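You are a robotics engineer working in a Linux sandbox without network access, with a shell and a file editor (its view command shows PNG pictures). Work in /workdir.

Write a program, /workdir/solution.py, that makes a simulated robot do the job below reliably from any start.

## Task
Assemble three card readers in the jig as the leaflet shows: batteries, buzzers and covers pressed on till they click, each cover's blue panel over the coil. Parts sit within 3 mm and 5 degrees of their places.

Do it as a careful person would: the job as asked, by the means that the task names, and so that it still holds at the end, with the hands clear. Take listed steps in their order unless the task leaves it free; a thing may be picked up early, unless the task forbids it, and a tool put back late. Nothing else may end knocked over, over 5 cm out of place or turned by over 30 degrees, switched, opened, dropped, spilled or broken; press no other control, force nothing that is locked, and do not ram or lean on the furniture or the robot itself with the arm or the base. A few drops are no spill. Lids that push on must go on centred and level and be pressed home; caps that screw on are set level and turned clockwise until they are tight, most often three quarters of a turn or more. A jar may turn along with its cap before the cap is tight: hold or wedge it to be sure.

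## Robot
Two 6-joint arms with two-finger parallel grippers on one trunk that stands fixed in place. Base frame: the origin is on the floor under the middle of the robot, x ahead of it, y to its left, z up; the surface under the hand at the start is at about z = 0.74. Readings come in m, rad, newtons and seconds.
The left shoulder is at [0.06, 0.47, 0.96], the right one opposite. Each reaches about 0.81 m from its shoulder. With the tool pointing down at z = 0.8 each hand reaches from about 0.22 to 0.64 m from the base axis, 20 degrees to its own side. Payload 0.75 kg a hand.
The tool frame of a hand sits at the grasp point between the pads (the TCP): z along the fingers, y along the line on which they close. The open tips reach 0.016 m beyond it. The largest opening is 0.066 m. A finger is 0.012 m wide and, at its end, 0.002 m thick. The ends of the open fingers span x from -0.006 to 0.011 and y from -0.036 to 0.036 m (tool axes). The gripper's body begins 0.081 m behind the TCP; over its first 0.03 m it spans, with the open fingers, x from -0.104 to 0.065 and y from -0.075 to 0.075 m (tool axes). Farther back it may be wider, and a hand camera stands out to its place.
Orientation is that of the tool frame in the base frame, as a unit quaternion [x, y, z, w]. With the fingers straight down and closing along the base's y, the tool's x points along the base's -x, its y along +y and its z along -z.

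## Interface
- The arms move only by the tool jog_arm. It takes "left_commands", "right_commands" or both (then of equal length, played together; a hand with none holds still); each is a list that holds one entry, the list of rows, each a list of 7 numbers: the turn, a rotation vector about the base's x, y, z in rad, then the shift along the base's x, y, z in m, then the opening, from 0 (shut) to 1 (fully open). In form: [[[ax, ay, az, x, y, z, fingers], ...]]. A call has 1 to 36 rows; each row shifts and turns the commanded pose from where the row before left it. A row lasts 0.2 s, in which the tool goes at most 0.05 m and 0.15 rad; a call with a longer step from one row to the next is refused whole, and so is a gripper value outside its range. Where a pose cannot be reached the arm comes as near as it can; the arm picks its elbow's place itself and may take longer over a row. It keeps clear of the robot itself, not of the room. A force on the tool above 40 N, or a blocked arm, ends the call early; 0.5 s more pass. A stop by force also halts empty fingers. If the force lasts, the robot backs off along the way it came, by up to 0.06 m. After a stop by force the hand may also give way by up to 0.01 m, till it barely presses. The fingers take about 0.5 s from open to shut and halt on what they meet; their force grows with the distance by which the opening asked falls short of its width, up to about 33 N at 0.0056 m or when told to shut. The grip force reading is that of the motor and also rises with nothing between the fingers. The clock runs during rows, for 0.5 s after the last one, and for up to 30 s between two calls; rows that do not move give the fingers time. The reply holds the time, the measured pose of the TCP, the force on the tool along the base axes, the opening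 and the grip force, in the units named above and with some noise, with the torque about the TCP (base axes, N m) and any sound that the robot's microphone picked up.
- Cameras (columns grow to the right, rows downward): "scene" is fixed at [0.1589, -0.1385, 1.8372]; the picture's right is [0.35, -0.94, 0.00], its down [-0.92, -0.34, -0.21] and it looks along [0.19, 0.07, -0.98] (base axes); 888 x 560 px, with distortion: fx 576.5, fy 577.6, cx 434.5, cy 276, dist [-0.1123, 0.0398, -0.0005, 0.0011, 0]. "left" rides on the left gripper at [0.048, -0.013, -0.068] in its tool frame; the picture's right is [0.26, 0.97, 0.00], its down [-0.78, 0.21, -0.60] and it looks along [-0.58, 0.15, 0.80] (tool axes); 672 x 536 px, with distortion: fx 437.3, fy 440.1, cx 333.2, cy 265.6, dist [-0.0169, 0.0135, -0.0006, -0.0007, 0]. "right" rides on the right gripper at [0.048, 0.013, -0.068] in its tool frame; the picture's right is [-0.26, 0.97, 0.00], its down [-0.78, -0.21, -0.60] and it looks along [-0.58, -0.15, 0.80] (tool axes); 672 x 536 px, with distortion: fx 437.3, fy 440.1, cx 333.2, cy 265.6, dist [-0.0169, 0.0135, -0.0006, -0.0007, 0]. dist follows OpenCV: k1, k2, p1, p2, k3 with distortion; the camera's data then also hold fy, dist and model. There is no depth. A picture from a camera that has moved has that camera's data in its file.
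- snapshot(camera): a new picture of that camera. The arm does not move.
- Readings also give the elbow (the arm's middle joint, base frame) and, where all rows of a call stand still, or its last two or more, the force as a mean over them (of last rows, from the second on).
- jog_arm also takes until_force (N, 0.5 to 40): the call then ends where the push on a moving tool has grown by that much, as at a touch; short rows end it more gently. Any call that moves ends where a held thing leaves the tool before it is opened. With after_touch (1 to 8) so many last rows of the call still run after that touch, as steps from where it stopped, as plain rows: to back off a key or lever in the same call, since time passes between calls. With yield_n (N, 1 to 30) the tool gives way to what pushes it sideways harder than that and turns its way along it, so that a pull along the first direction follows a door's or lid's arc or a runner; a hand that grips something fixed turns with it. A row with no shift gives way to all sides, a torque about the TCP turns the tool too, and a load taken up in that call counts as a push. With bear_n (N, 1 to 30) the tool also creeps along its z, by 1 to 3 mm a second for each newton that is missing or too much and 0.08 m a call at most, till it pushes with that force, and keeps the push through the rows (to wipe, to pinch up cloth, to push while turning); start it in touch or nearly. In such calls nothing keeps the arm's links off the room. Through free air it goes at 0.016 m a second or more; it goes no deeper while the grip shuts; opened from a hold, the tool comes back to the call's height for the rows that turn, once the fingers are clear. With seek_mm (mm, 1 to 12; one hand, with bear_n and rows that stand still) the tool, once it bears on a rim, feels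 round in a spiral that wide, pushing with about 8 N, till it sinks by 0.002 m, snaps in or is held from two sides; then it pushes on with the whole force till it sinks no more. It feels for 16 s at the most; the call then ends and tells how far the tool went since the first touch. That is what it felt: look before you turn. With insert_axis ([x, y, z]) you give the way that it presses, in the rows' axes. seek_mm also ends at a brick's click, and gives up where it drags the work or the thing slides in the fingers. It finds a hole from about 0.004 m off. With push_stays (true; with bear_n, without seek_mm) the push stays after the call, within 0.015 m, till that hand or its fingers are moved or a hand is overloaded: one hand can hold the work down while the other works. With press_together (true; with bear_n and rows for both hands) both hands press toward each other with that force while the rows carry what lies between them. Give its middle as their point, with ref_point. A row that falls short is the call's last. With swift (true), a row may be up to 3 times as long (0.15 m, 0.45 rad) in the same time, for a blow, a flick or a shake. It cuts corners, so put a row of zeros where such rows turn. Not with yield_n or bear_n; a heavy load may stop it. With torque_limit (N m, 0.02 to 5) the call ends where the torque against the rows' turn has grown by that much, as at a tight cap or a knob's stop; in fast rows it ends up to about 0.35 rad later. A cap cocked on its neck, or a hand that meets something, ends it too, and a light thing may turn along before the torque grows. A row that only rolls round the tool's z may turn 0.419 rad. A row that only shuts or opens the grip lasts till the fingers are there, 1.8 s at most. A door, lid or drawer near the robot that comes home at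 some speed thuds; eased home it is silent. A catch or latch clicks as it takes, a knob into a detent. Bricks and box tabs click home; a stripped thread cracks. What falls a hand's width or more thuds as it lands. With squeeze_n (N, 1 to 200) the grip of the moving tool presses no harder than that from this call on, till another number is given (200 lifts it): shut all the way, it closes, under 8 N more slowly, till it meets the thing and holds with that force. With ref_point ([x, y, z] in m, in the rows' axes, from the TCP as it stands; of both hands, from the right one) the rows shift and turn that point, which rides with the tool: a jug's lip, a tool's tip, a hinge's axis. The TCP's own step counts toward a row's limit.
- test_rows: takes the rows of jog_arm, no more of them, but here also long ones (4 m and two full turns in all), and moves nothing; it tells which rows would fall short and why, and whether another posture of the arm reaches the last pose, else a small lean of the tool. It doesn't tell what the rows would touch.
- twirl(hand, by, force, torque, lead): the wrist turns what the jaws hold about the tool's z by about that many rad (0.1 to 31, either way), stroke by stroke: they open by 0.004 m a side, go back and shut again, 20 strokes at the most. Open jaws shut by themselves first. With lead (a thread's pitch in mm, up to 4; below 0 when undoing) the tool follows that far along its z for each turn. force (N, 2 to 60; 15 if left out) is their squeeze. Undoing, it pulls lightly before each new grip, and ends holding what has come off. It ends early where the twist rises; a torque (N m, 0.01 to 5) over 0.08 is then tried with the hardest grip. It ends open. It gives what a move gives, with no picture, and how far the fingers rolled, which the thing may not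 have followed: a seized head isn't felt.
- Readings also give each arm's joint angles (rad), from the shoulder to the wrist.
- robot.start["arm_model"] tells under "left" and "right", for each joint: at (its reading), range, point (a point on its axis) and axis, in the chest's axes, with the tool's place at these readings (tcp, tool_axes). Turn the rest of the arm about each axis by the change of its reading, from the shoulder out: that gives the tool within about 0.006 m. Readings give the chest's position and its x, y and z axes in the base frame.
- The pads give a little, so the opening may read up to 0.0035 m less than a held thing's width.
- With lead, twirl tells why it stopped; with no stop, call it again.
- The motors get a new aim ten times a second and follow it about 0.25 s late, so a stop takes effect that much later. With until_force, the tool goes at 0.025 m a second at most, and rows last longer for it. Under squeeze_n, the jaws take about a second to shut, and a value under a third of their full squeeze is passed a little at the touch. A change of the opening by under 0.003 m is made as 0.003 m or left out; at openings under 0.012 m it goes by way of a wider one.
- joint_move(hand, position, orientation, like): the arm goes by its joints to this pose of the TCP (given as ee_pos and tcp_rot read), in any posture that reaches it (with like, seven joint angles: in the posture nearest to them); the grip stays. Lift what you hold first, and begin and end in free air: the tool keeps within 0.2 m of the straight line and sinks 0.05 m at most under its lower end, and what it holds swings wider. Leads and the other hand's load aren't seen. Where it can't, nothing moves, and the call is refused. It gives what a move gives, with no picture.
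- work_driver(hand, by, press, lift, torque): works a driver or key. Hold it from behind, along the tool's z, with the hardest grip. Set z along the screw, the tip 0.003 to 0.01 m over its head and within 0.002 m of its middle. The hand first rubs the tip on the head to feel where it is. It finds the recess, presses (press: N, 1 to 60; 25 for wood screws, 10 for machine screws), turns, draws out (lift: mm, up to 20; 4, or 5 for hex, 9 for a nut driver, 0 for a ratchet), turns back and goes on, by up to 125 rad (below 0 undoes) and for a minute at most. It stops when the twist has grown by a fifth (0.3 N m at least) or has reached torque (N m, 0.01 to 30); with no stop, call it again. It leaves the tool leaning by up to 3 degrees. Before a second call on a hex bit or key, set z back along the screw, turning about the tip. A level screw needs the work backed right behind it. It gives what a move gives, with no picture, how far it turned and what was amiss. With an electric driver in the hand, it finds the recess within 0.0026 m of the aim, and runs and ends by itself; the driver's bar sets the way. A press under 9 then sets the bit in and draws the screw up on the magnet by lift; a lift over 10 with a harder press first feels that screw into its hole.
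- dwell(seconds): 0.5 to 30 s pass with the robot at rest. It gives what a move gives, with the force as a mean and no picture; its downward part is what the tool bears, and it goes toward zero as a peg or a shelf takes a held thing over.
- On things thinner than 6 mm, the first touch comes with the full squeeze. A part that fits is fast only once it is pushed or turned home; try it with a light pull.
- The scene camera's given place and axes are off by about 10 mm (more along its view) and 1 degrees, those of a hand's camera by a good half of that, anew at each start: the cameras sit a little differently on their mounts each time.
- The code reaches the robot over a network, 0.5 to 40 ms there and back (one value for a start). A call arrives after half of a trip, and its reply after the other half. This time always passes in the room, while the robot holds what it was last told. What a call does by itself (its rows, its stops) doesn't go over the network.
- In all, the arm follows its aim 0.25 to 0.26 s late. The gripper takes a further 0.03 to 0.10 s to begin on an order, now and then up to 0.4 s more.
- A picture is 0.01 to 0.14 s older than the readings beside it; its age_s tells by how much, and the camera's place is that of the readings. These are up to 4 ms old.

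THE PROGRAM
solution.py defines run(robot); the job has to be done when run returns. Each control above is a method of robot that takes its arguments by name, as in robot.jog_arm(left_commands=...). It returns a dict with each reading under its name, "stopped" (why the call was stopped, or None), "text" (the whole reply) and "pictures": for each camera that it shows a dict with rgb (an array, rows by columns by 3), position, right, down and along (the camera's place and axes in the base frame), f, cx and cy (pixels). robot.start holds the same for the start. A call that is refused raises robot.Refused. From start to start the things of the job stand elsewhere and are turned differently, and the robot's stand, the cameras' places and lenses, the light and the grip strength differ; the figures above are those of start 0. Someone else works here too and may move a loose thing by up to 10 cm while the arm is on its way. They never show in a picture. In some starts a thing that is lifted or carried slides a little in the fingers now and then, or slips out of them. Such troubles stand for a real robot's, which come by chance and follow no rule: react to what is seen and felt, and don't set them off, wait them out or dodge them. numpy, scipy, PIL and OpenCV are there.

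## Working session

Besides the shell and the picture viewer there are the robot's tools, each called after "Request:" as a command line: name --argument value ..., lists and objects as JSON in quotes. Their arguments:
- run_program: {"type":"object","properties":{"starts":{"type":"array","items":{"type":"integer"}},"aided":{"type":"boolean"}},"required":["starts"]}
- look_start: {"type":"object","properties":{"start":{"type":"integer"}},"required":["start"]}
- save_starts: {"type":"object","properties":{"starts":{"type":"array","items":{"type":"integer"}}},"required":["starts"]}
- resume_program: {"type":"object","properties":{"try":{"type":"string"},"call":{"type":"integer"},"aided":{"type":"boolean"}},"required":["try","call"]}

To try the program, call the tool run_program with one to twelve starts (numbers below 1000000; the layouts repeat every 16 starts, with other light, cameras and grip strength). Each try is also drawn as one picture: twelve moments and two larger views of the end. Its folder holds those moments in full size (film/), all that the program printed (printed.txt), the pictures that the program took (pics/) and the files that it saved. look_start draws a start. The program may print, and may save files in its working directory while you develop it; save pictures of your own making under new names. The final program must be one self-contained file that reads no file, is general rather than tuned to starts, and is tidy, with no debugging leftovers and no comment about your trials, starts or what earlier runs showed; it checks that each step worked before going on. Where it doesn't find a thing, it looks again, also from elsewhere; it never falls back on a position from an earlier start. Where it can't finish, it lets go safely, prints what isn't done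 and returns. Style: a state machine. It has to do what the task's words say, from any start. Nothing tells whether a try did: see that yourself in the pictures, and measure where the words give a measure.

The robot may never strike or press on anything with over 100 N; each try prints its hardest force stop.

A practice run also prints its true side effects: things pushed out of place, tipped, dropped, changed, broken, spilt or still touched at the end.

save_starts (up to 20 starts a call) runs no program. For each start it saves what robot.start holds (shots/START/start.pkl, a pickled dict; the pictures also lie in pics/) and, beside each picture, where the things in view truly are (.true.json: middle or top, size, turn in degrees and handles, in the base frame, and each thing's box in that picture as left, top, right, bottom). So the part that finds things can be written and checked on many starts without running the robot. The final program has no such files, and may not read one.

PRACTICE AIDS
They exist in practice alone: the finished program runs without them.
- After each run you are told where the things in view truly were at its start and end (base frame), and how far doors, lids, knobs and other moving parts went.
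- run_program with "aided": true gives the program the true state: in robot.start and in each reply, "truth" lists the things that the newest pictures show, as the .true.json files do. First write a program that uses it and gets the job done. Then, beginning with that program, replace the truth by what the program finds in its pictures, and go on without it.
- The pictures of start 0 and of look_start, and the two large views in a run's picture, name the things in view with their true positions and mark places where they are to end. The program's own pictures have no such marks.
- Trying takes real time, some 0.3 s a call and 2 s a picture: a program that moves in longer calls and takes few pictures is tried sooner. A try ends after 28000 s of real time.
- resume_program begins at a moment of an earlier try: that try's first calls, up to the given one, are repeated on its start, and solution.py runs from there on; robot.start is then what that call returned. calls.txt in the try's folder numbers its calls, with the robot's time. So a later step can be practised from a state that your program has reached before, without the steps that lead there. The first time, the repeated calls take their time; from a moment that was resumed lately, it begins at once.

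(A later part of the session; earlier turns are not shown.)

Request:
run_program --starts '[206,207,208,209,210,211,212,213,214,215,216,217]'

```text
start 206: the program ran to its end; ended at 1271 s after 1139 calls; force stops 0; side effects: none; picture: runs/037_start206/film.png
truly, at the start (base frame, m): reader chassis middle [0.537, 0.119, 0.749], turned -80.0 degrees; reader board middle [0.413, 0.228, 0.756], turned -93.0 degrees; reader chassis middle [0.555, 0.223, 0.749], turned -115.0 degrees; reader board middle [0.413, 0.15, 0.756], turned -88.0 degrees; reader chassis middle [0.536, 0.383, 0.749], turned 37.0 degrees; reader board middle [0.415, 0.071, 0.756], turned -89.0 degrees; battery pack middle [0.448, -0.211, 0.747], turned -89.0 degrees; buzzer middle [0.338, -0.044, 0.747], turned -162.0 degrees; reader cover middle [0.581, -0.294, 0.75], turned -77.0 degrees; battery pack middle [0.362, -0.113, 0.747], turned 86.0 degrees; buzzer middle [0.343, -0.303, 0.747], turned 6.0 degrees; reader cover middle [0.713, -0.346, 0.75], turned -163.0 degrees; battery pack middle [0.458, -0.052, 0.747], turned 47.0 degrees; buzzer middle [0.409, -0.251, 0.747], turned -144.0 degrees; reader cover middle [0.5, -0.52, 0.75], turned 18.0 degrees; leaflet middle [0.729, -0.058, 0.887], turned -91.0 degrees
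truly, at the end (base frame, m): reader chassis middle [0.557, 0.001, 0.766], turned -90.0 degrees; reader chassis middle [0.558, -0.09, 0.766], turned -90.0 degrees; reader chassis middle [0.559, -0.179, 0.766], turned -90.0 degrees; reader cover middle [0.558, -0.09, 0.777], turned -90.0 degrees; reader cover middle [0.557, 0.001, 0.777], turned -90.0 degrees; reader cover middle [0.559, -0.179, 0.777], turned -90.0 degrees
All three card readers are assembled.

start 207: the program ran to its end; ended at 1118 s after 978 calls; force stops 0; side effects: none; picture: runs/037_start207/film.png
truly, at the start (base frame, m): reader chassis middle [0.514, 0.18, 0.749], turned 104.0 degrees; reader board middle [0.36, 0.277, 0.756], turned -93.0 degrees; reader chassis middle [0.519, 0.274, 0.749], turned -96.0 degrees; reader board middle [0.363, 0.2, 0.756], turned -88.0 degrees; reader chassis middle [0.543, 0.414, 0.749], turned 21.0 degrees; reader board middle [0.363, 0.122, 0.756], turned -86.0 degrees; battery pack middle [0.375, -0.17, 0.747], turned 162.0 degrees; buzzer middle [0.348, 0.004, 0.747], turned 120.0 degrees; reader cover middle [0.342, -0.254, 0.75], turned -119.0 degrees; battery pack middle [0.287, 0.153, 0.747], turned -76.0 degrees; buzzer middle [0.348, -0.108, 0.747], turned -73.0 degrees; reader cover middle [0.626, -0.353, 0.75], turned -48.0 degrees; battery pack middle [0.293, 0.009, 0.747], turned -143.0 degrees; buzzer middle [0.405, -0.075, 0.747], turned -105.0 degrees; reader cover middle [0.431, -0.393, 0.75], turned 43.0 degrees; leaflet middle [0.673, -0.041, 0.887], turned -88.0 degrees
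truly, at the end (base frame, m): reader chassis middle [0.508, -0.13, 0.766], turned -90.0 degrees; reader chassis middle [0.508, -0.04, 0.766], turned -90.0 degrees; reader chassis middle [0.508, 0.05, 0.766], turned -90.0 degrees; reader cover middle [0.508, 0.05, 0.777], turned -90.0 degrees; reader cover middle [0.508, -0.04, 0.777], turned -90.0 degrees; reader cover middle [0.508, -0.13, 0.777], turned -90.0 degrees
All three card readers are assembled.

start 208: the program ran to its end; ended at 1081 s after 963 calls; force stops 0; side effects: none; picture: runs/037_start208/film.png
truly, at the start (base frame, m): reader chassis middle [0.518, 0.172, 0.749], turned -83.0 degrees; reader board middle [0.363, 0.278, 0.756], turned -93.0 degrees; reader chassis middle [0.552, 0.274, 0.749], turned -108.0 degrees; reader board middle [0.363, 0.2, 0.756], turned -88.0 degrees; reader chassis middle [0.467, 0.373, 0.749], turned 82.0 degrees; reader board middle [0.363, 0.122, 0.756], turned -86.0 degrees; battery pack middle [0.336, -0.122, 0.747], turned -59.0 degrees; buzzer middle [0.326, -0.181, 0.747], turned 144.0 degrees; reader cover middle [0.477, -0.244, 0.75], turned -94.0 degrees; battery pack middle [0.342, -0.309, 0.747], turned -17.0 degrees; buzzer middle [0.327, -0.075, 0.747], turned -95.0 degrees; reader cover middle [0.472, -0.375, 0.75], turned -76.0 degrees; battery pack middle [0.379, -0.014, 0.747], turned -133.0 degrees; buzzer middle [0.385, -0.43, 0.747], turned -81.0 degrees; reader cover middle [0.613, -0.454, 0.75], turned -86.0 degrees; leaflet middle [0.669, -0.013, 0.887], turned -94.0 degrees
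truly, at the end (base frame, m): reader chassis middle [0.509, -0.039, 0.766], turned -90.0 degrees; reader chassis middle [0.509, -0.129, 0.766], turned -90.0 degrees; reader chassis middle [0.507, 0.051, 0.766], turned -90.0 degrees; reader cover middle [0.509, -0.129, 0.777], turned -90.0 degrees; reader cover middle [0.507, 0.051, 0.777], turned -90.0 degrees; reader cover middle [0.509, -0.039, 0.777], turned -90.0 degrees
bring: the left arm was stopped: stopped in row 17 (left hand): the held thing left the tool; the commanded pose is now the measured one
All three card readers are assembled.

start 209: the program ran to its end; ended at 976 s after 868 calls; force stops 0; side effects: none; picture: runs/037_start209/film.png
truly, at the start (base frame, m): reader chassis middle [0.518, 0.267, 0.749], turned -90.0 degrees; reader board middle [0.363, 0.378, 0.756], turned -93.0 degrees; reader chassis middle [0.483, 0.368, 0.749], turned -95.0 degrees; reader board middle [0.363, 0.3, 0.756], turned -88.0 degrees; reader chassis middle [0.559, 0.546, 0.749], turned 1.0 degrees; reader board middle [0.366, 0.223, 0.756], turned -85.0 degrees; battery pack middle [0.267, 0.079, 0.747], turned 162.0 degrees; buzzer middle [0.318, 0.044, 0.747], turned 108.0 degrees; reader cover middle [0.509, -0.177, 0.75], turned -76.0 degrees; battery pack middle [0.375, 0.12, 0.747], turned 39.0 degrees; buzzer middle [0.579, -0.346, 0.747], turned -68.0 degrees; reader cover middle [0.327, -0.109, 0.75], turned 72.0 degrees; battery pack middle [0.585, -0.266, 0.747], turned 100.0 degrees; buzzer middle [0.427, -0.296, 0.747], turned -155.0 degrees; reader cover middle [0.387, -0.392, 0.75], turned 35.0 degrees; leaflet middle [0.685, 0.058, 0.887], turned -89.0 degrees
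truly, at the end (base frame, m): reader chassis middle [0.507, -0.031, 0.766], turned -90.0 degrees; reader chassis middle [0.508, 0.15, 0.766], turned -90.0 degrees; reader chassis middle [0.508, 0.061, 0.766], turned -90.0 degrees; reader cover middle [0.507, 0.061, 0.777], turned -90.0 degrees; reader cover middle [0.507, -0.031, 0.777], turned -90.0 degrees; reader cover middle [0.508, 0.15, 0.777], turned -90.0 degrees; untested board middle [0.306, -0.746, 0.777], turned -90.0 degrees; untested board middle [0.41, -0.746, 0.777], turned -90.0 degrees; small board tray middle [0.358, -0.82, 0.772], turned -90.0 degrees; untested board middle [0.41, -0.82, 0.777], turned -90.0 degrees
All three card readers are assembled.

start 210: the program ran to its end; ended at 1013 s after 900 calls; force stops 0; side effects: none; picture: runs/037_start210/film.png
truly, at the start (base frame, m): reader chassis middle [0.479, 0.257, 0.749], turned -82.0 degrees; reader board middle [0.363, 0.378, 0.756], turned -93.0 degrees; reader chassis middle [0.53, 0.361, 0.749], turned -104.0 degrees; reader board middle [0.363, 0.3, 0.756], turned -88.0 degrees; reader chassis middle [0.593, 0.496, 0.749], turned 100.0 degrees; reader board middle [0.364, 0.227, 0.756], turned -88.0 degrees; battery pack middle [0.304, 0.063, 0.747], turned 132.0 degrees; buzzer middle [0.29, -0.078, 0.747], turned -84.0 degrees; reader cover middle [0.496, -0.207, 0.75], turned 140.0 degrees; battery pack middle [0.295, 0.157, 0.747], turned 91.0 degrees; buzzer middle [0.336, -0.053, 0.747], turned 164.0 degrees; reader cover middle [0.416, -0.368, 0.75], turned -179.0 degrees; battery pack middle [0.401, 0.056, 0.747], turned 0.0 degrees; buzzer middle [0.334, -0.107, 0.747], turned 157.0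 degrees; reader cover middle [0.34, -0.207, 0.75], turned 166.0 degrees; leaflet middle [0.682, 0.06, 0.887], turned -90.0 degrees
truly, at the end (base frame, m): reader chassis middle [0.507, 0.15, 0.766], turned -90.0 degrees; reader chassis middle [0.507, 0.06, 0.766], turned -90.0 degrees; reader chassis middle [0.507, -0.031, 0.766], turned -90.0 degrees; reader cover middle [0.507, 0.15, 0.777], turned -90.0 degrees; reader cover middle [0.507, 0.06, 0.777], turned -90.0 degrees; reader cover middle [0.507, -0.031, 0.777], turned -90.0 degrees; untested board middle [0.306, -0.746, 0.777], turned -90.0 degrees; untested board middle [0.41, -0.746, 0.777], turned -90.0 degrees; small board tray middle [0.358, -0.82, 0.772], turned -90.0 degrees; untested board middle [0.41, -0.82, 0.777], turned -90.0 degrees
All three card readers are assembled.

start 211: the program ran to its end; ended at 1091 s after 981 calls; force stops 0; side effects: none; picture: runs/037_start211/film.png
truly, at the start (base frame, m): reader chassis middle [0.478, 0.229, 0.749], turned -115.0 degrees; reader board middle [0.363, 0.328, 0.756], turned -93.0 degrees; reader chassis middle [0.656, 0.354, 0.749], turned 111.0 degrees; reader board middle [0.361, 0.253, 0.756], turned -91.0 degrees; reader chassis middle [0.489, 0.448, 0.749], turned 119.0 degrees; reader board middle [0.36, 0.166, 0.756], turned -89.0 degrees; battery pack middle [0.292, -0.146, 0.747], turned 101.0 degrees; buzzer middle [0.351, 0.036, 0.747], turned -84.0 degrees; reader cover middle [0.399, -0.167, 0.75], turned 76.0 degrees; battery pack middle [0.39, -0.029, 0.747], turned -112.0 degrees; buzzer middle [0.376, 0.082, 0.747], turned -61.0 degrees; reader cover middle [0.639, -0.299, 0.75],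 turned 2.0 degrees; battery pack middle [0.372, -0.25, 0.747], turned -86.0 degrees; buzzer middle [0.417, -0.349, 0.747], turned -63.0 degrees; reader cover middle [0.478, -0.454, 0.75], turned 109.0 degrees; leaflet middle [0.666, 0.025, 0.887], turned -89.0 degrees
truly, at the end (base frame, m): reader chassis middle [0.507, 0.009, 0.766], turned -90.0 degrees; reader chassis middle [0.507, -0.081, 0.766], turned -90.0 degrees; reader chassis middle [0.509, 0.1, 0.766], turned -90.0 degrees; reader cover middle [0.507, -0.081, 0.777], turned -90.0 degrees; reader cover middle [0.509, 0.1, 0.777], turned -90.0 degrees; reader cover middle [0.507, 0.009, 0.777], turned -90.0 degrees; untested board middle [0.41, -0.796, 0.777], turned -90.0 degrees
All three card readers are assembled.

start 212: the program ran to its end; ended at 1202 s after 1018 calls; force stops 0; side effects: none; picture: runs/037_start212/film.png
truly, at the start (base frame, m): reader chassis middle [0.692, 0.456, 0.749], turned 142.0 degrees; reader board middle [0.413, 0.278, 0.756], turned -93.0 degrees; reader chassis middle [0.638, 0.239, 0.749], turned -126.0 degrees; reader board middle [0.413, 0.2, 0.756], turned -88.0 degrees; reader chassis middle [0.474, 0.398, 0.749], turned -9.0 degrees; reader board middle [0.413, 0.123, 0.756], turned -89.0 degrees; battery pack middle [0.487, -0.341, 0.747], turned -8.0 degrees; buzzer middle [0.514, -0.473, 0.747], turned 136.0 degrees; reader cover middle [0.428, -0.529, 0.75], turned 134.0 degrees; battery pack middle [0.436, 0.042, 0.747], turned -156.0 degrees; buzzer middle [0.453, -0.431, 0.747], turned 52.0 degrees; reader cover middle [0.604, -0.421, 0.75], turned 5.0 degrees; battery pack middle [0.333, 0.162, 0.747], turned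 160.0 degrees; buzzer middle [0.332, -0.037, 0.747], turned 162.0 degrees; reader cover middle [0.481, -0.258, 0.75], turned 94.0 degrees; leaflet middle [0.722, -0.071, 0.887], turned -88.0 degrees
truly, at the end (base frame, m): reader chassis middle [0.557, -0.041, 0.766], turned -90.0 degrees; reader chassis middle [0.559, -0.129, 0.766], turned -90.0 degrees; reader chassis middle [0.557, 0.051, 0.766], turned -90.0 degrees; reader cover middle [0.557, 0.051, 0.777], turned -90.0 degrees; reader cover middle [0.557, -0.041, 0.777], turned -90.0 degrees; reader cover middle [0.559, -0.129, 0.777], turned -90.0 degrees; untested board middle [0.356, -0.846, 0.777], turned -90.0 degrees
All three card readers are assembled.

start 213: the program ran to its end; ended at 940 s after 851 calls; force stops 0; side effects: none; picture: runs/037_start213/film.png
truly, at the start (base frame, m): reader chassis middle [0.29, 0.105, 0.749], turned -2.0 degrees; reader board middle [0.362, 0.231, 0.756], turned -98.0 degrees; reader chassis middle [0.396, 0.386, 0.749], turned 109.0 degrees; reader board middle [0.363, 0.15, 0.756], turned -88.0 degrees; reader chassis middle [0.535, 0.257, 0.749], turned -128.0 degrees; reader board middle [0.363, 0.072, 0.756], turned -86.0 degrees; battery pack middle [0.296, -0.105, 0.747], turned 92.0 degrees; buzzer middle [0.585, -0.302, 0.747], turned -30.0 degrees; reader cover middle [0.507, -0.288, 0.75], turned -29.0 degrees; battery pack middle [0.331, -0.182, 0.747], turned -68.0 degrees; buzzer middle [0.487, -0.519, 0.747], turned -47.0 degrees; reader cover middle [0.424, -0.4, 0.75], turned -92.0 degrees; battery pack middle [0.467, 0.101, 0.747], turned -139.0 degrees; buzzer middle [0.402, -0.115, 0.747], turned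 -145.0 degrees; reader cover middle [0.612, -0.465, 0.75], turned -80.0 degrees; leaflet middle [0.687, -0.097, 0.887], turned -90.0 degrees
truly, at the end (base frame, m): reader chassis middle [0.508, -0.09, 0.766], turned -90.0 degrees; reader chassis middle [0.507, -0.001, 0.766], turned -90.0 degrees; reader board middle [0.53, 0.0, 0.774], turned -90.0 degrees; reader chassis middle [0.508, -0.18, 0.766], turned -90.0 degrees; reader board middle [0.53, -0.091, 0.774], turned -90.0 degrees; reader cover middle [0.508, -0.18, 0.777], turned -90.0 degrees; battery pack middle [0.478, -0.078, 0.774], turned -90.0 degrees; reader cover middle [0.507, -0.001, 0.777], turned -90.0 degrees; battery pack middle [0.477, 0.012, 0.774], turned -89.0 degrees; reader cover middle [0.508, -0.09, 0.777], turned -90.0 degrees
All three card readers are assembled.

start 214: the program ran to its end; ended at 1123 s after 1037 calls; force stops 0; side effects: none; picture: runs/037_start214/film.png
truly, at the start (base frame, m): reader chassis middle [0.47, 0.144, 0.749], turned 55.0 degrees; reader board middle [0.313, 0.228, 0.756], turned -93.0 degrees; reader chassis middle [0.299, 0.351, 0.749], turned 164.0 degrees; reader board middle [0.313, 0.15, 0.756], turned -88.0 degrees; reader chassis middle [0.421, 0.303, 0.749], turned -7.0 degrees; reader board middle [0.313, 0.072, 0.756], turned -86.0 degrees; battery pack middle [0.321, -0.085, 0.747], turned -140.0 degrees; buzzer middle [0.392, -0.394, 0.747], turned -101.0 degrees; reader cover middle [0.339, -0.336, 0.75], turned -92.0 degrees; battery pack middle [0.341, -0.469, 0.747], turned -46.0 degrees; buzzer middle [0.59, -0.37, 0.747], turned -172.0 degrees; reader cover middle [0.46, -0.385, 0.75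], turned -8.0 degrees; battery pack middle [0.31, -0.224, 0.747], turned -135.0 degrees; buzzer middle [0.26, -0.118, 0.747], turned -178.0 degrees; reader cover middle [0.442, -0.571, 0.75], turned 33.0 degrees; leaflet middle [0.611, -0.088, 0.887], turned -90.0 degrees
truly, at the end (base frame, m): reader chassis middle [0.458, -0.09, 0.766], turned -90.0 degrees; reader board middle [0.481, -0.179, 0.774], turned -90.0 degrees; reader chassis middle [0.459, -0.179, 0.766], turned -90.0 degrees; reader chassis middle [0.459, 0.001, 0.766], turned -90.0 degrees; battery pack middle [0.428, -0.077, 0.774], turned -90.0 degrees; reader cover middle [0.459, 0.001, 0.777], turned -90.0 degrees; reader cover middle [0.458, -0.09, 0.777], turned -90.0 degrees; battery pack middle [0.429, -0.167, 0.774], turned -90.0 degrees; buzzer middle [0.427, -0.192, 0.773], turned 177.0 degrees; reader cover middle [0.459, -0.179, 0.777], turned -90.0 degrees
All three card readers are assembled.

start 215: the program ran to its end; ended at 1022 s after 932 calls; force stops 0; side effects: none; picture: runs/037_start215/film.png
truly, at the start (base frame, m): reader chassis middle [0.512, 0.063, 0.749], turned 76.0 degrees; reader board middle [0.36, 0.18, 0.756], turned -90.0 degrees; reader chassis middle [0.493, 0.196, 0.749], turned -167.0 degrees; reader board middle [0.363, 0.1, 0.756], turned -88.0 degrees; reader chassis middle [0.612, 0.252, 0.749], turned 39.0 degrees; reader board middle [0.363, 0.022, 0.756], turned -86.0 degrees; battery pack middle [0.337, -0.133, 0.747], turned 150.0 degrees; buzzer middle [0.385, -0.131, 0.747], turned 159.0 degrees; reader cover middle [0.433, -0.347, 0.75], turned -121.0 degrees; battery pack middle [0.329, -0.065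, 0.747], turned -107.0 degrees; buzzer middle [0.489, -0.446, 0.747], turned -66.0 degrees; reader cover middle [0.374, -0.564, 0.75], turned -89.0 degrees; battery pack middle [0.636, -0.398, 0.747], turned 71.0 degrees; buzzer middle [0.325, -0.288, 0.747], turned -74.0 degrees; reader cover middle [0.499, -0.561, 0.75], turned 180.0 degrees; leaflet middle [0.672, -0.104, 0.887], turned -87.0 degrees
truly, at the end (base frame, m): reader chassis middle [0.508, -0.05, 0.766], turned -90.0 degrees; reader board middle [0.531, -0.229, 0.774], turned -90.0 degrees; reader chassis middle [0.508, -0.14, 0.766], turned -90.0 degrees; reader chassis middle [0.509, -0.229, 0.766], turned -90.0 degrees; battery pack middle [0.478, -0.127, 0.774], turned 90.0 degrees; buzzer middle [0.477, -0.242, 0.773], turned 151.0 degrees; reader cover middle [0.508, -0.05, 0.777], turned -90.0 degrees; battery pack middle [0.479, -0.217, 0.774], turned -90.0 degrees; reader cover middle [0.509, -0.229, 0.777], turned -90.0 degrees; reader cover middle [0.508, -0.14, 0.777], turned -90.0 degrees
grip: the fingers did not close on the cover
choose: no way to bring a cover to its place
All three card readers are assembled.

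start 216: the program ran to its end; ended at 1001 s after 891 calls; force stops 0; side effects: none; picture: runs/037_start216/film.png
truly, at the start (base frame, m): reader chassis middle [0.432, 0.275, 0.749], turned 78.0 degrees; reader board middle [0.313, 0.383, 0.756], turned -92.0 degrees; reader chassis middle [0.472, 0.372, 0.749], turned -85.0 degrees; reader board middle [0.313, 0.3, 0.756], turned -88.0 degrees; reader chassis middle [0.6, 0.511, 0.749], turned -149.0 degrees; reader board middle [0.311, 0.219, 0.756], turned -90.0 degrees; reader cover middle [0.559, -0.248, 0.75], turned -60.0 degrees; battery pack middle [0.401, -0.153, 0.747], turned 6.0 degrees; buzzer middle [0.316, -0.101, 0.747], turned -136.0 degrees; reader cover middle [0.328, -0.195, 0.75], turned 168.0 degrees; reader cover middle [0.319, -0.334, 0.75], turned 85.0 degrees; leaflet middle [0.613, 0.06, 0.887], turned -89.0 degrees
truly, at the end (base frame, m): reader chassis middle [0.458, 0.149, 0.766], turned -90.0 degrees; reader chassis middle [0.457, 0.059, 0.766], turned -90.0 degrees; reader chassis middle [0.458, -0.031, 0.766], turned -90.0 degrees; reader cover middle [0.458, 0.149, 0.777], turned -90.0 degrees; reader cover middle [0.457, 0.059, 0.777], turned -90.0 degrees; reader cover middle [0.458, -0.031, 0.777], turned -90.0 degrees; untested board middle [0.256, -0.746, 0.777], turned -90.0 degrees; untested board middle [0.36, -0.746, 0.777], turned -90.0 degrees; untested board middle [0.256, -0.82, 0.777], turned -90.0 degrees; untested board middle [0.36, -0.82, 0.777], turned -90.0 degrees; small board tray middle [0.308, -0.82, 0.772], turned -90.0 degrees
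All three card readers are assembled.

start 217: the program ran to its end; ended at 1026 s after 876 calls; force stops 0; side effects: none; picture: runs/037_start217/film.png
truly, at the start (base frame, m): reader chassis middle [0.486, 0.198, 0.749], turned 152.0 degrees; reader board middle [0.363, 0.278, 0.756], turned -93.0 degrees; reader chassis middle [0.275, 0.236, 0.749], turned -179.0 degrees; reader board middle [0.361, 0.2, 0.756], turned -93.0 degrees; reader chassis middle [0.651, 0.432, 0.749], turned -159.0 degrees; reader board middle [0.363, 0.122, 0.756], turned -86.0 degrees; battery pack middle [0.352, -0.03, 0.747], turned -58.0 degrees; buzzer middle [0.299, -0.144, 0.747], turned 69.0 degrees; reader cover middle [0.391, -0.186, 0.75], turned -122.0 degrees; battery pack middle [0.359, -0.348, 0.747], turned -16.0 degrees; buzzer middle [0.29, -0.345, 0.747], turned 83.0 degrees; reader cover middle [0.54, -0.346, 0.75], turned -117.0 degrees; battery pack middle [0.302, 0.025, 0.747], turned -9.0 degrees; buzzer middle [0.487, -0.216, 0.747], turned 50.0 degrees; reader cover middle [0.501, -0.516, 0.75], turned 132.0 degrees; leaflet middle [0.675, -0.003, 0.887], turned -89.0 degrees
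truly, at the end (base frame, m): reader chassis middle [0.507, 0.051, 0.766], turned -90.0 degrees; reader chassis middle [0.509, -0.129, 0.766], turned -90.0 degrees; reader chassis middle [0.508, -0.04, 0.766], turned -90.0 degrees; reader cover middle [0.509, -0.129, 0.777], turned -90.0 degrees; reader cover middle [0.508, -0.04, 0.777], turned -90.0 degrees; reader cover middle [0.507, 0.051, 0.777], turned -90.0 degrees
All three card readers are assembled.
```

View /workdir/runs/037_start215/film.png

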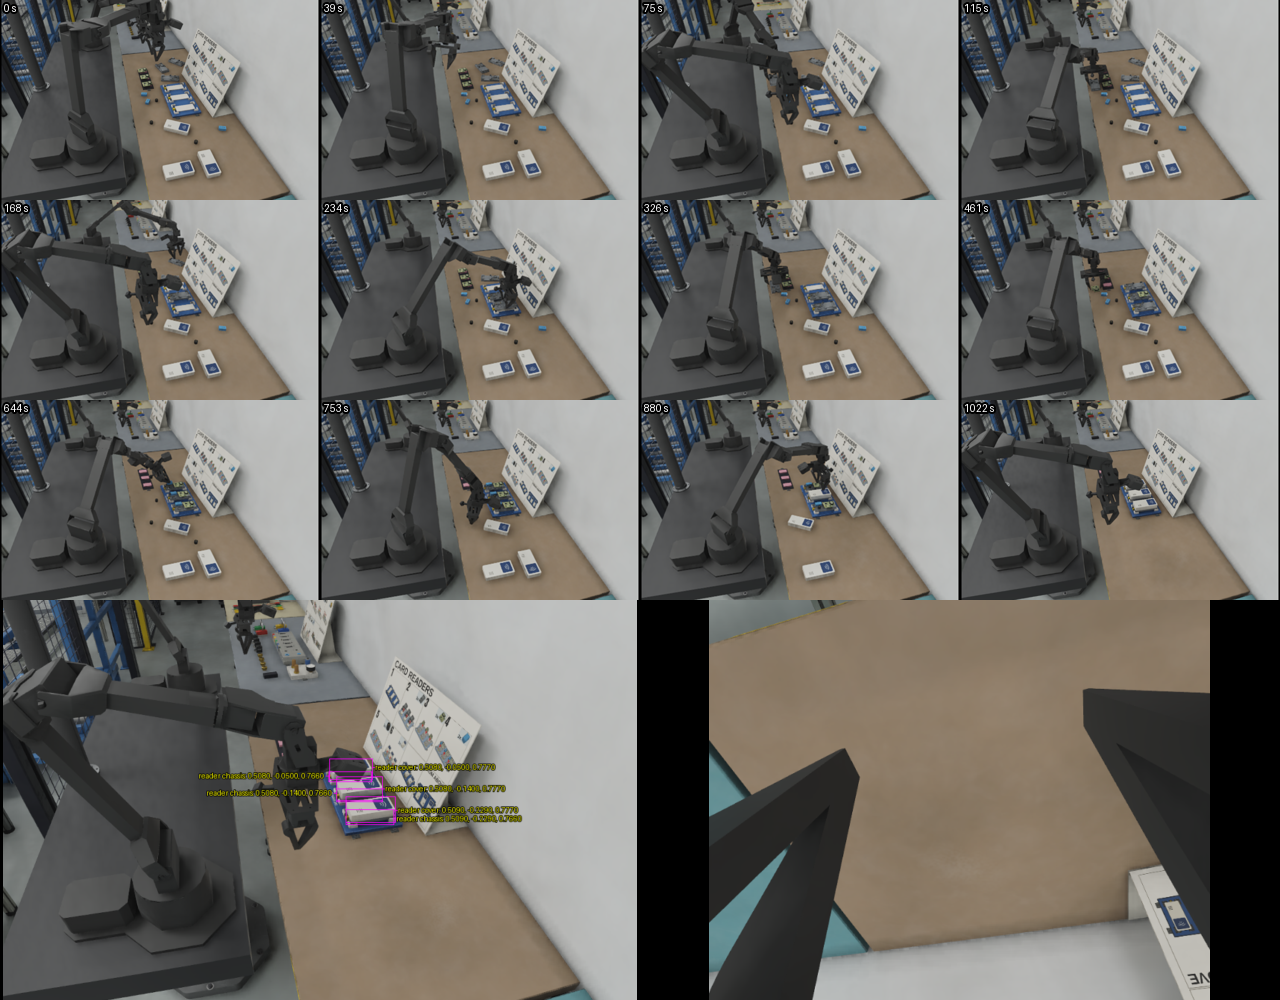

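```bash
cd /workdir; ls runs/037_start215 runs/037_start215/film; ls runs/037_start215/pics | wc -l; cat runs/037_start215/printed.txt; grep -n snapshot runs/037_start215/calls.txt | tail -45 | awk '{printf "%s %s | ", $1, $2}'
```

```text
runs/037_start215:
calls.txt
film
film.png
pics
printed.txt
solution.py

runs/037_start215/film:
00_0s.png
01_39s.png
02_75s.png
03_115s.png
04_168s.png
05_234s.png
06_326s.png
07_461s.png
08_644s.png
09_753s.png
10_880s.png
11_1022s.png
268
grip: the fingers did not close on the cover
choose: no way to bring a cover to its place
All three card readers are assembled.
592:592 676.1 | 594:594 679.1 | 600:600 684.2 | 615:615 697.9 | 617:617 702.2 | 623:623 707.9 | 634:634 717.1 | 636:636 719.9 | 642:642 724.6 | 659:659 739.9 | 661:661 742.8 | 668:668 747.9 | 677:677 754.9 | 679:679 759.0 | 685:685 763.9 | 704:704 781.9 | 706:706 789.9 | 708:708 793.8 | 714:714 798.0 | 732:732 812.9 | 734:734 823.6 | 736:736 828.9 | 741:741 832.1 | 754:754 843.2 | 756:756 847.7 | 762:762 852.1 | 773:773 860.9 | 794:794 880.2 | 796:796 888.7 | 798:798 892.4 | 805:805 897.0 | 820:820 909.4 | 822:822 912.5 | 831:831 919.5 | 844:844 929.2 | 863:863 946.3 | 865:865 952.1 | 867:867 958.7 | 869:869 963.1 | 875:875 967.3 | 889:889 978.4 | 891:891 982.4 | 896:896 985.7 | 909:909 995.6 | 931:931 1016.1 | 
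```

```bash
cd /workdir && ls runs/037_start215/pics/*.png | tail -36 | xargs -n1 basename | tr '\n' ' '; python3 - <<'EOF'
import cv2,glob,numpy as np,os
fs=sorted(glob.glob('/workdir/runs/037_start215/pics/*.png'),key=lambda f:int(os.path.basename(f).split('_')[0]))[-33:-13]
ims=[]
for f in fs:
    im=cv2.resize(cv2.imread(f),(336,268)); cv2.putText(im,os.path.basename(f),(5,18),0,0.6,(0,255,255),2); ims.append(im)
cv2.imwrite('/workdir/v/a.png',np.vstack([np.hstack(ims[i:i+5]) for i in range(0,20,5)]))
EOF
```

```text
709_right.png 711_right.png 718_right.png 728_right.png 730_right.png 736_right.png 755_right.png 757_right.png 760_right.png 766_right.png 784_right.png 786_right.png 788_right.png 793_right.png 807_right.png 809_right.png 815_right.png 826_right.png 848_right.png 850_right.png 852_right.png 859_right.png 874_right.png 876_right.png 885_right.png 899_right.png 918_right.png 920_right.png 922_right.png 924_right.png 930_right.png 945_right.png 947_right.png 952_right.png 965_right.png 987_right.png 
```

View /workdir/v/a.png

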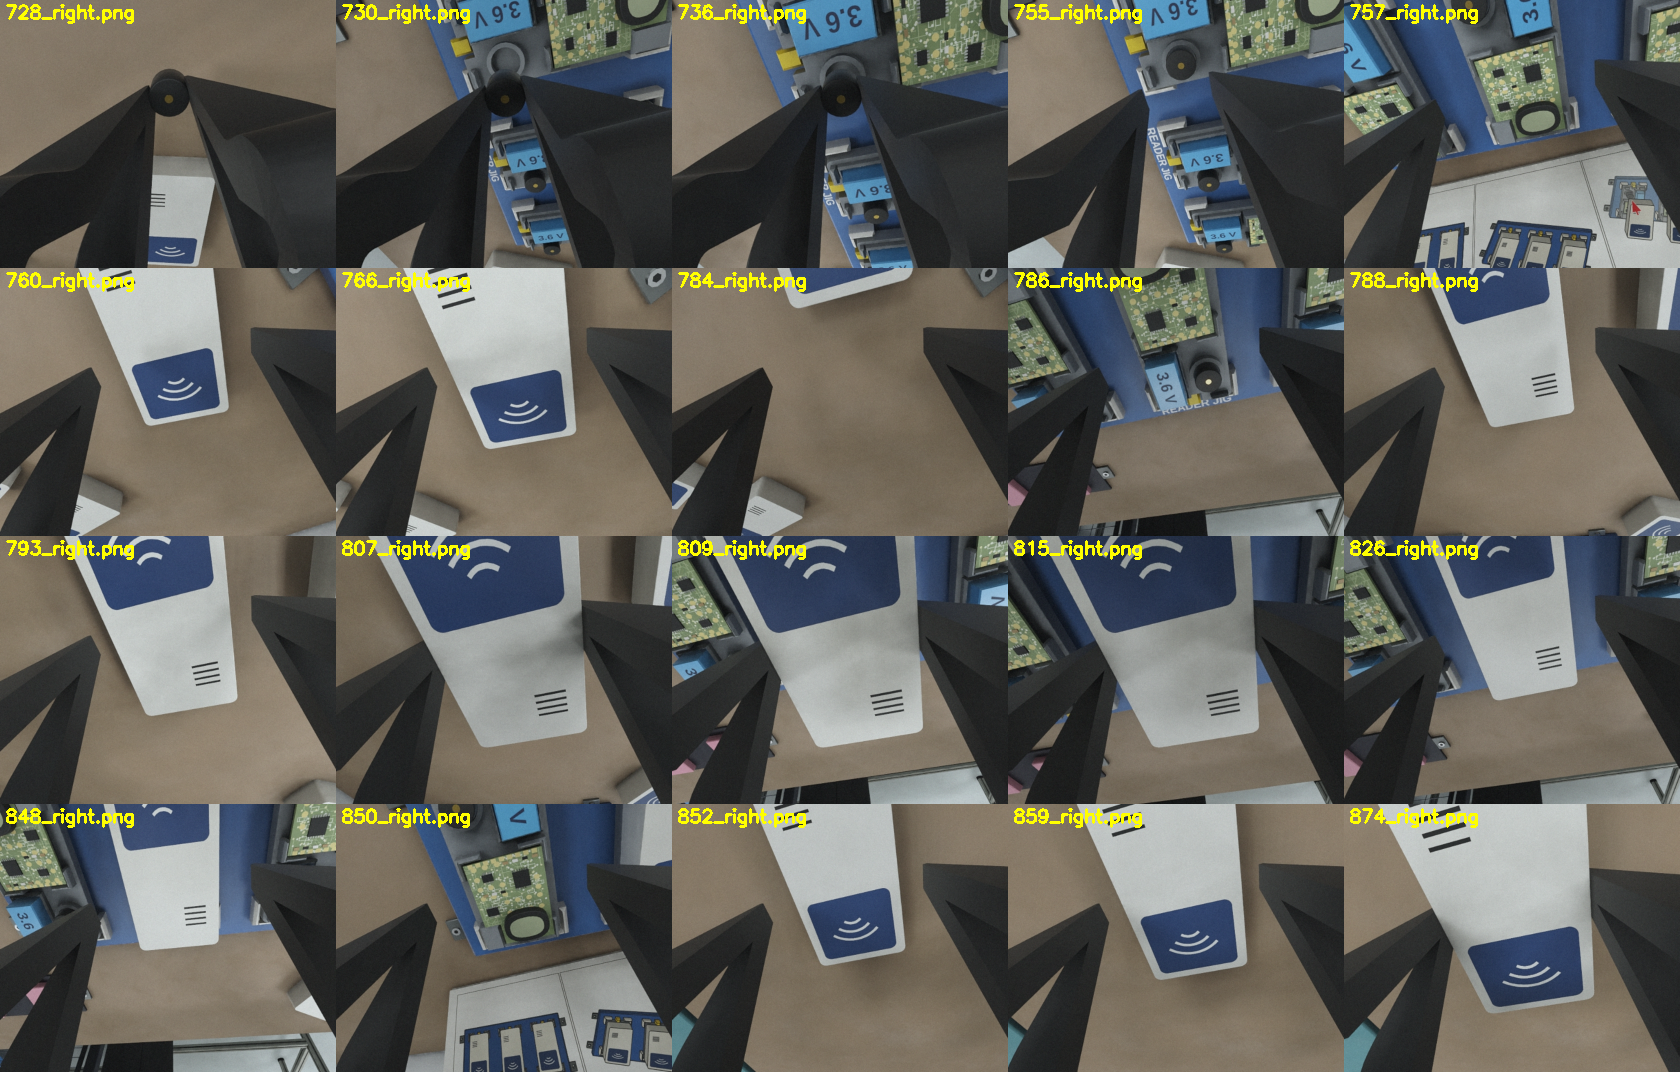

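```bash
cd /workdir && cat > dev/mont.py <<'EOF'
import cv2,glob,numpy as np,os,sys
run,a,b=sys.argv[1],int(sys.argv[2]),int(sys.argv[3])
fs=sorted(glob.glob(f'/workdir/runs/{run}/pics/*.png'),key=lambda f:int(os.path.basename(f).split('_')[0]))
fs=[f for f in fs if a<=int(os.path.basename(f).split('_')[0])<=b]
ims=[]
for f in fs:
    im=cv2.resize(cv2.imread(f),(336,268)); cv2.putText(im,os.path.basename(f),(5,18),0,0.6,(0,255,255),2); ims.append(im)
ims+=[np.zeros_like(ims[0])]*(-len(ims)%5)
cv2.imwrite('/workdir/v/a.png',np.vstack([np.hstack(ims[i:i+5]) for i in range(0,len(ims),5)]))
EOF
python3 dev/mont.py 037_start215 899 987; cp v/a.png v/b.png; ls runs/037_start208/film; grep -n joint_move runs/037_start208/calls.txt
```

```text
00_0s.png
01_50s.png
02_88s.png
03_126s.png
04_178s.png
05_251s.png
06_359s.png
07_499s.png
08_688s.png
09_805s.png
10_940s.png
11_1081s.png
1:1 3.3 s joint_move
3:3 7.0 s joint_move
334:334 404.4 s joint_move
```

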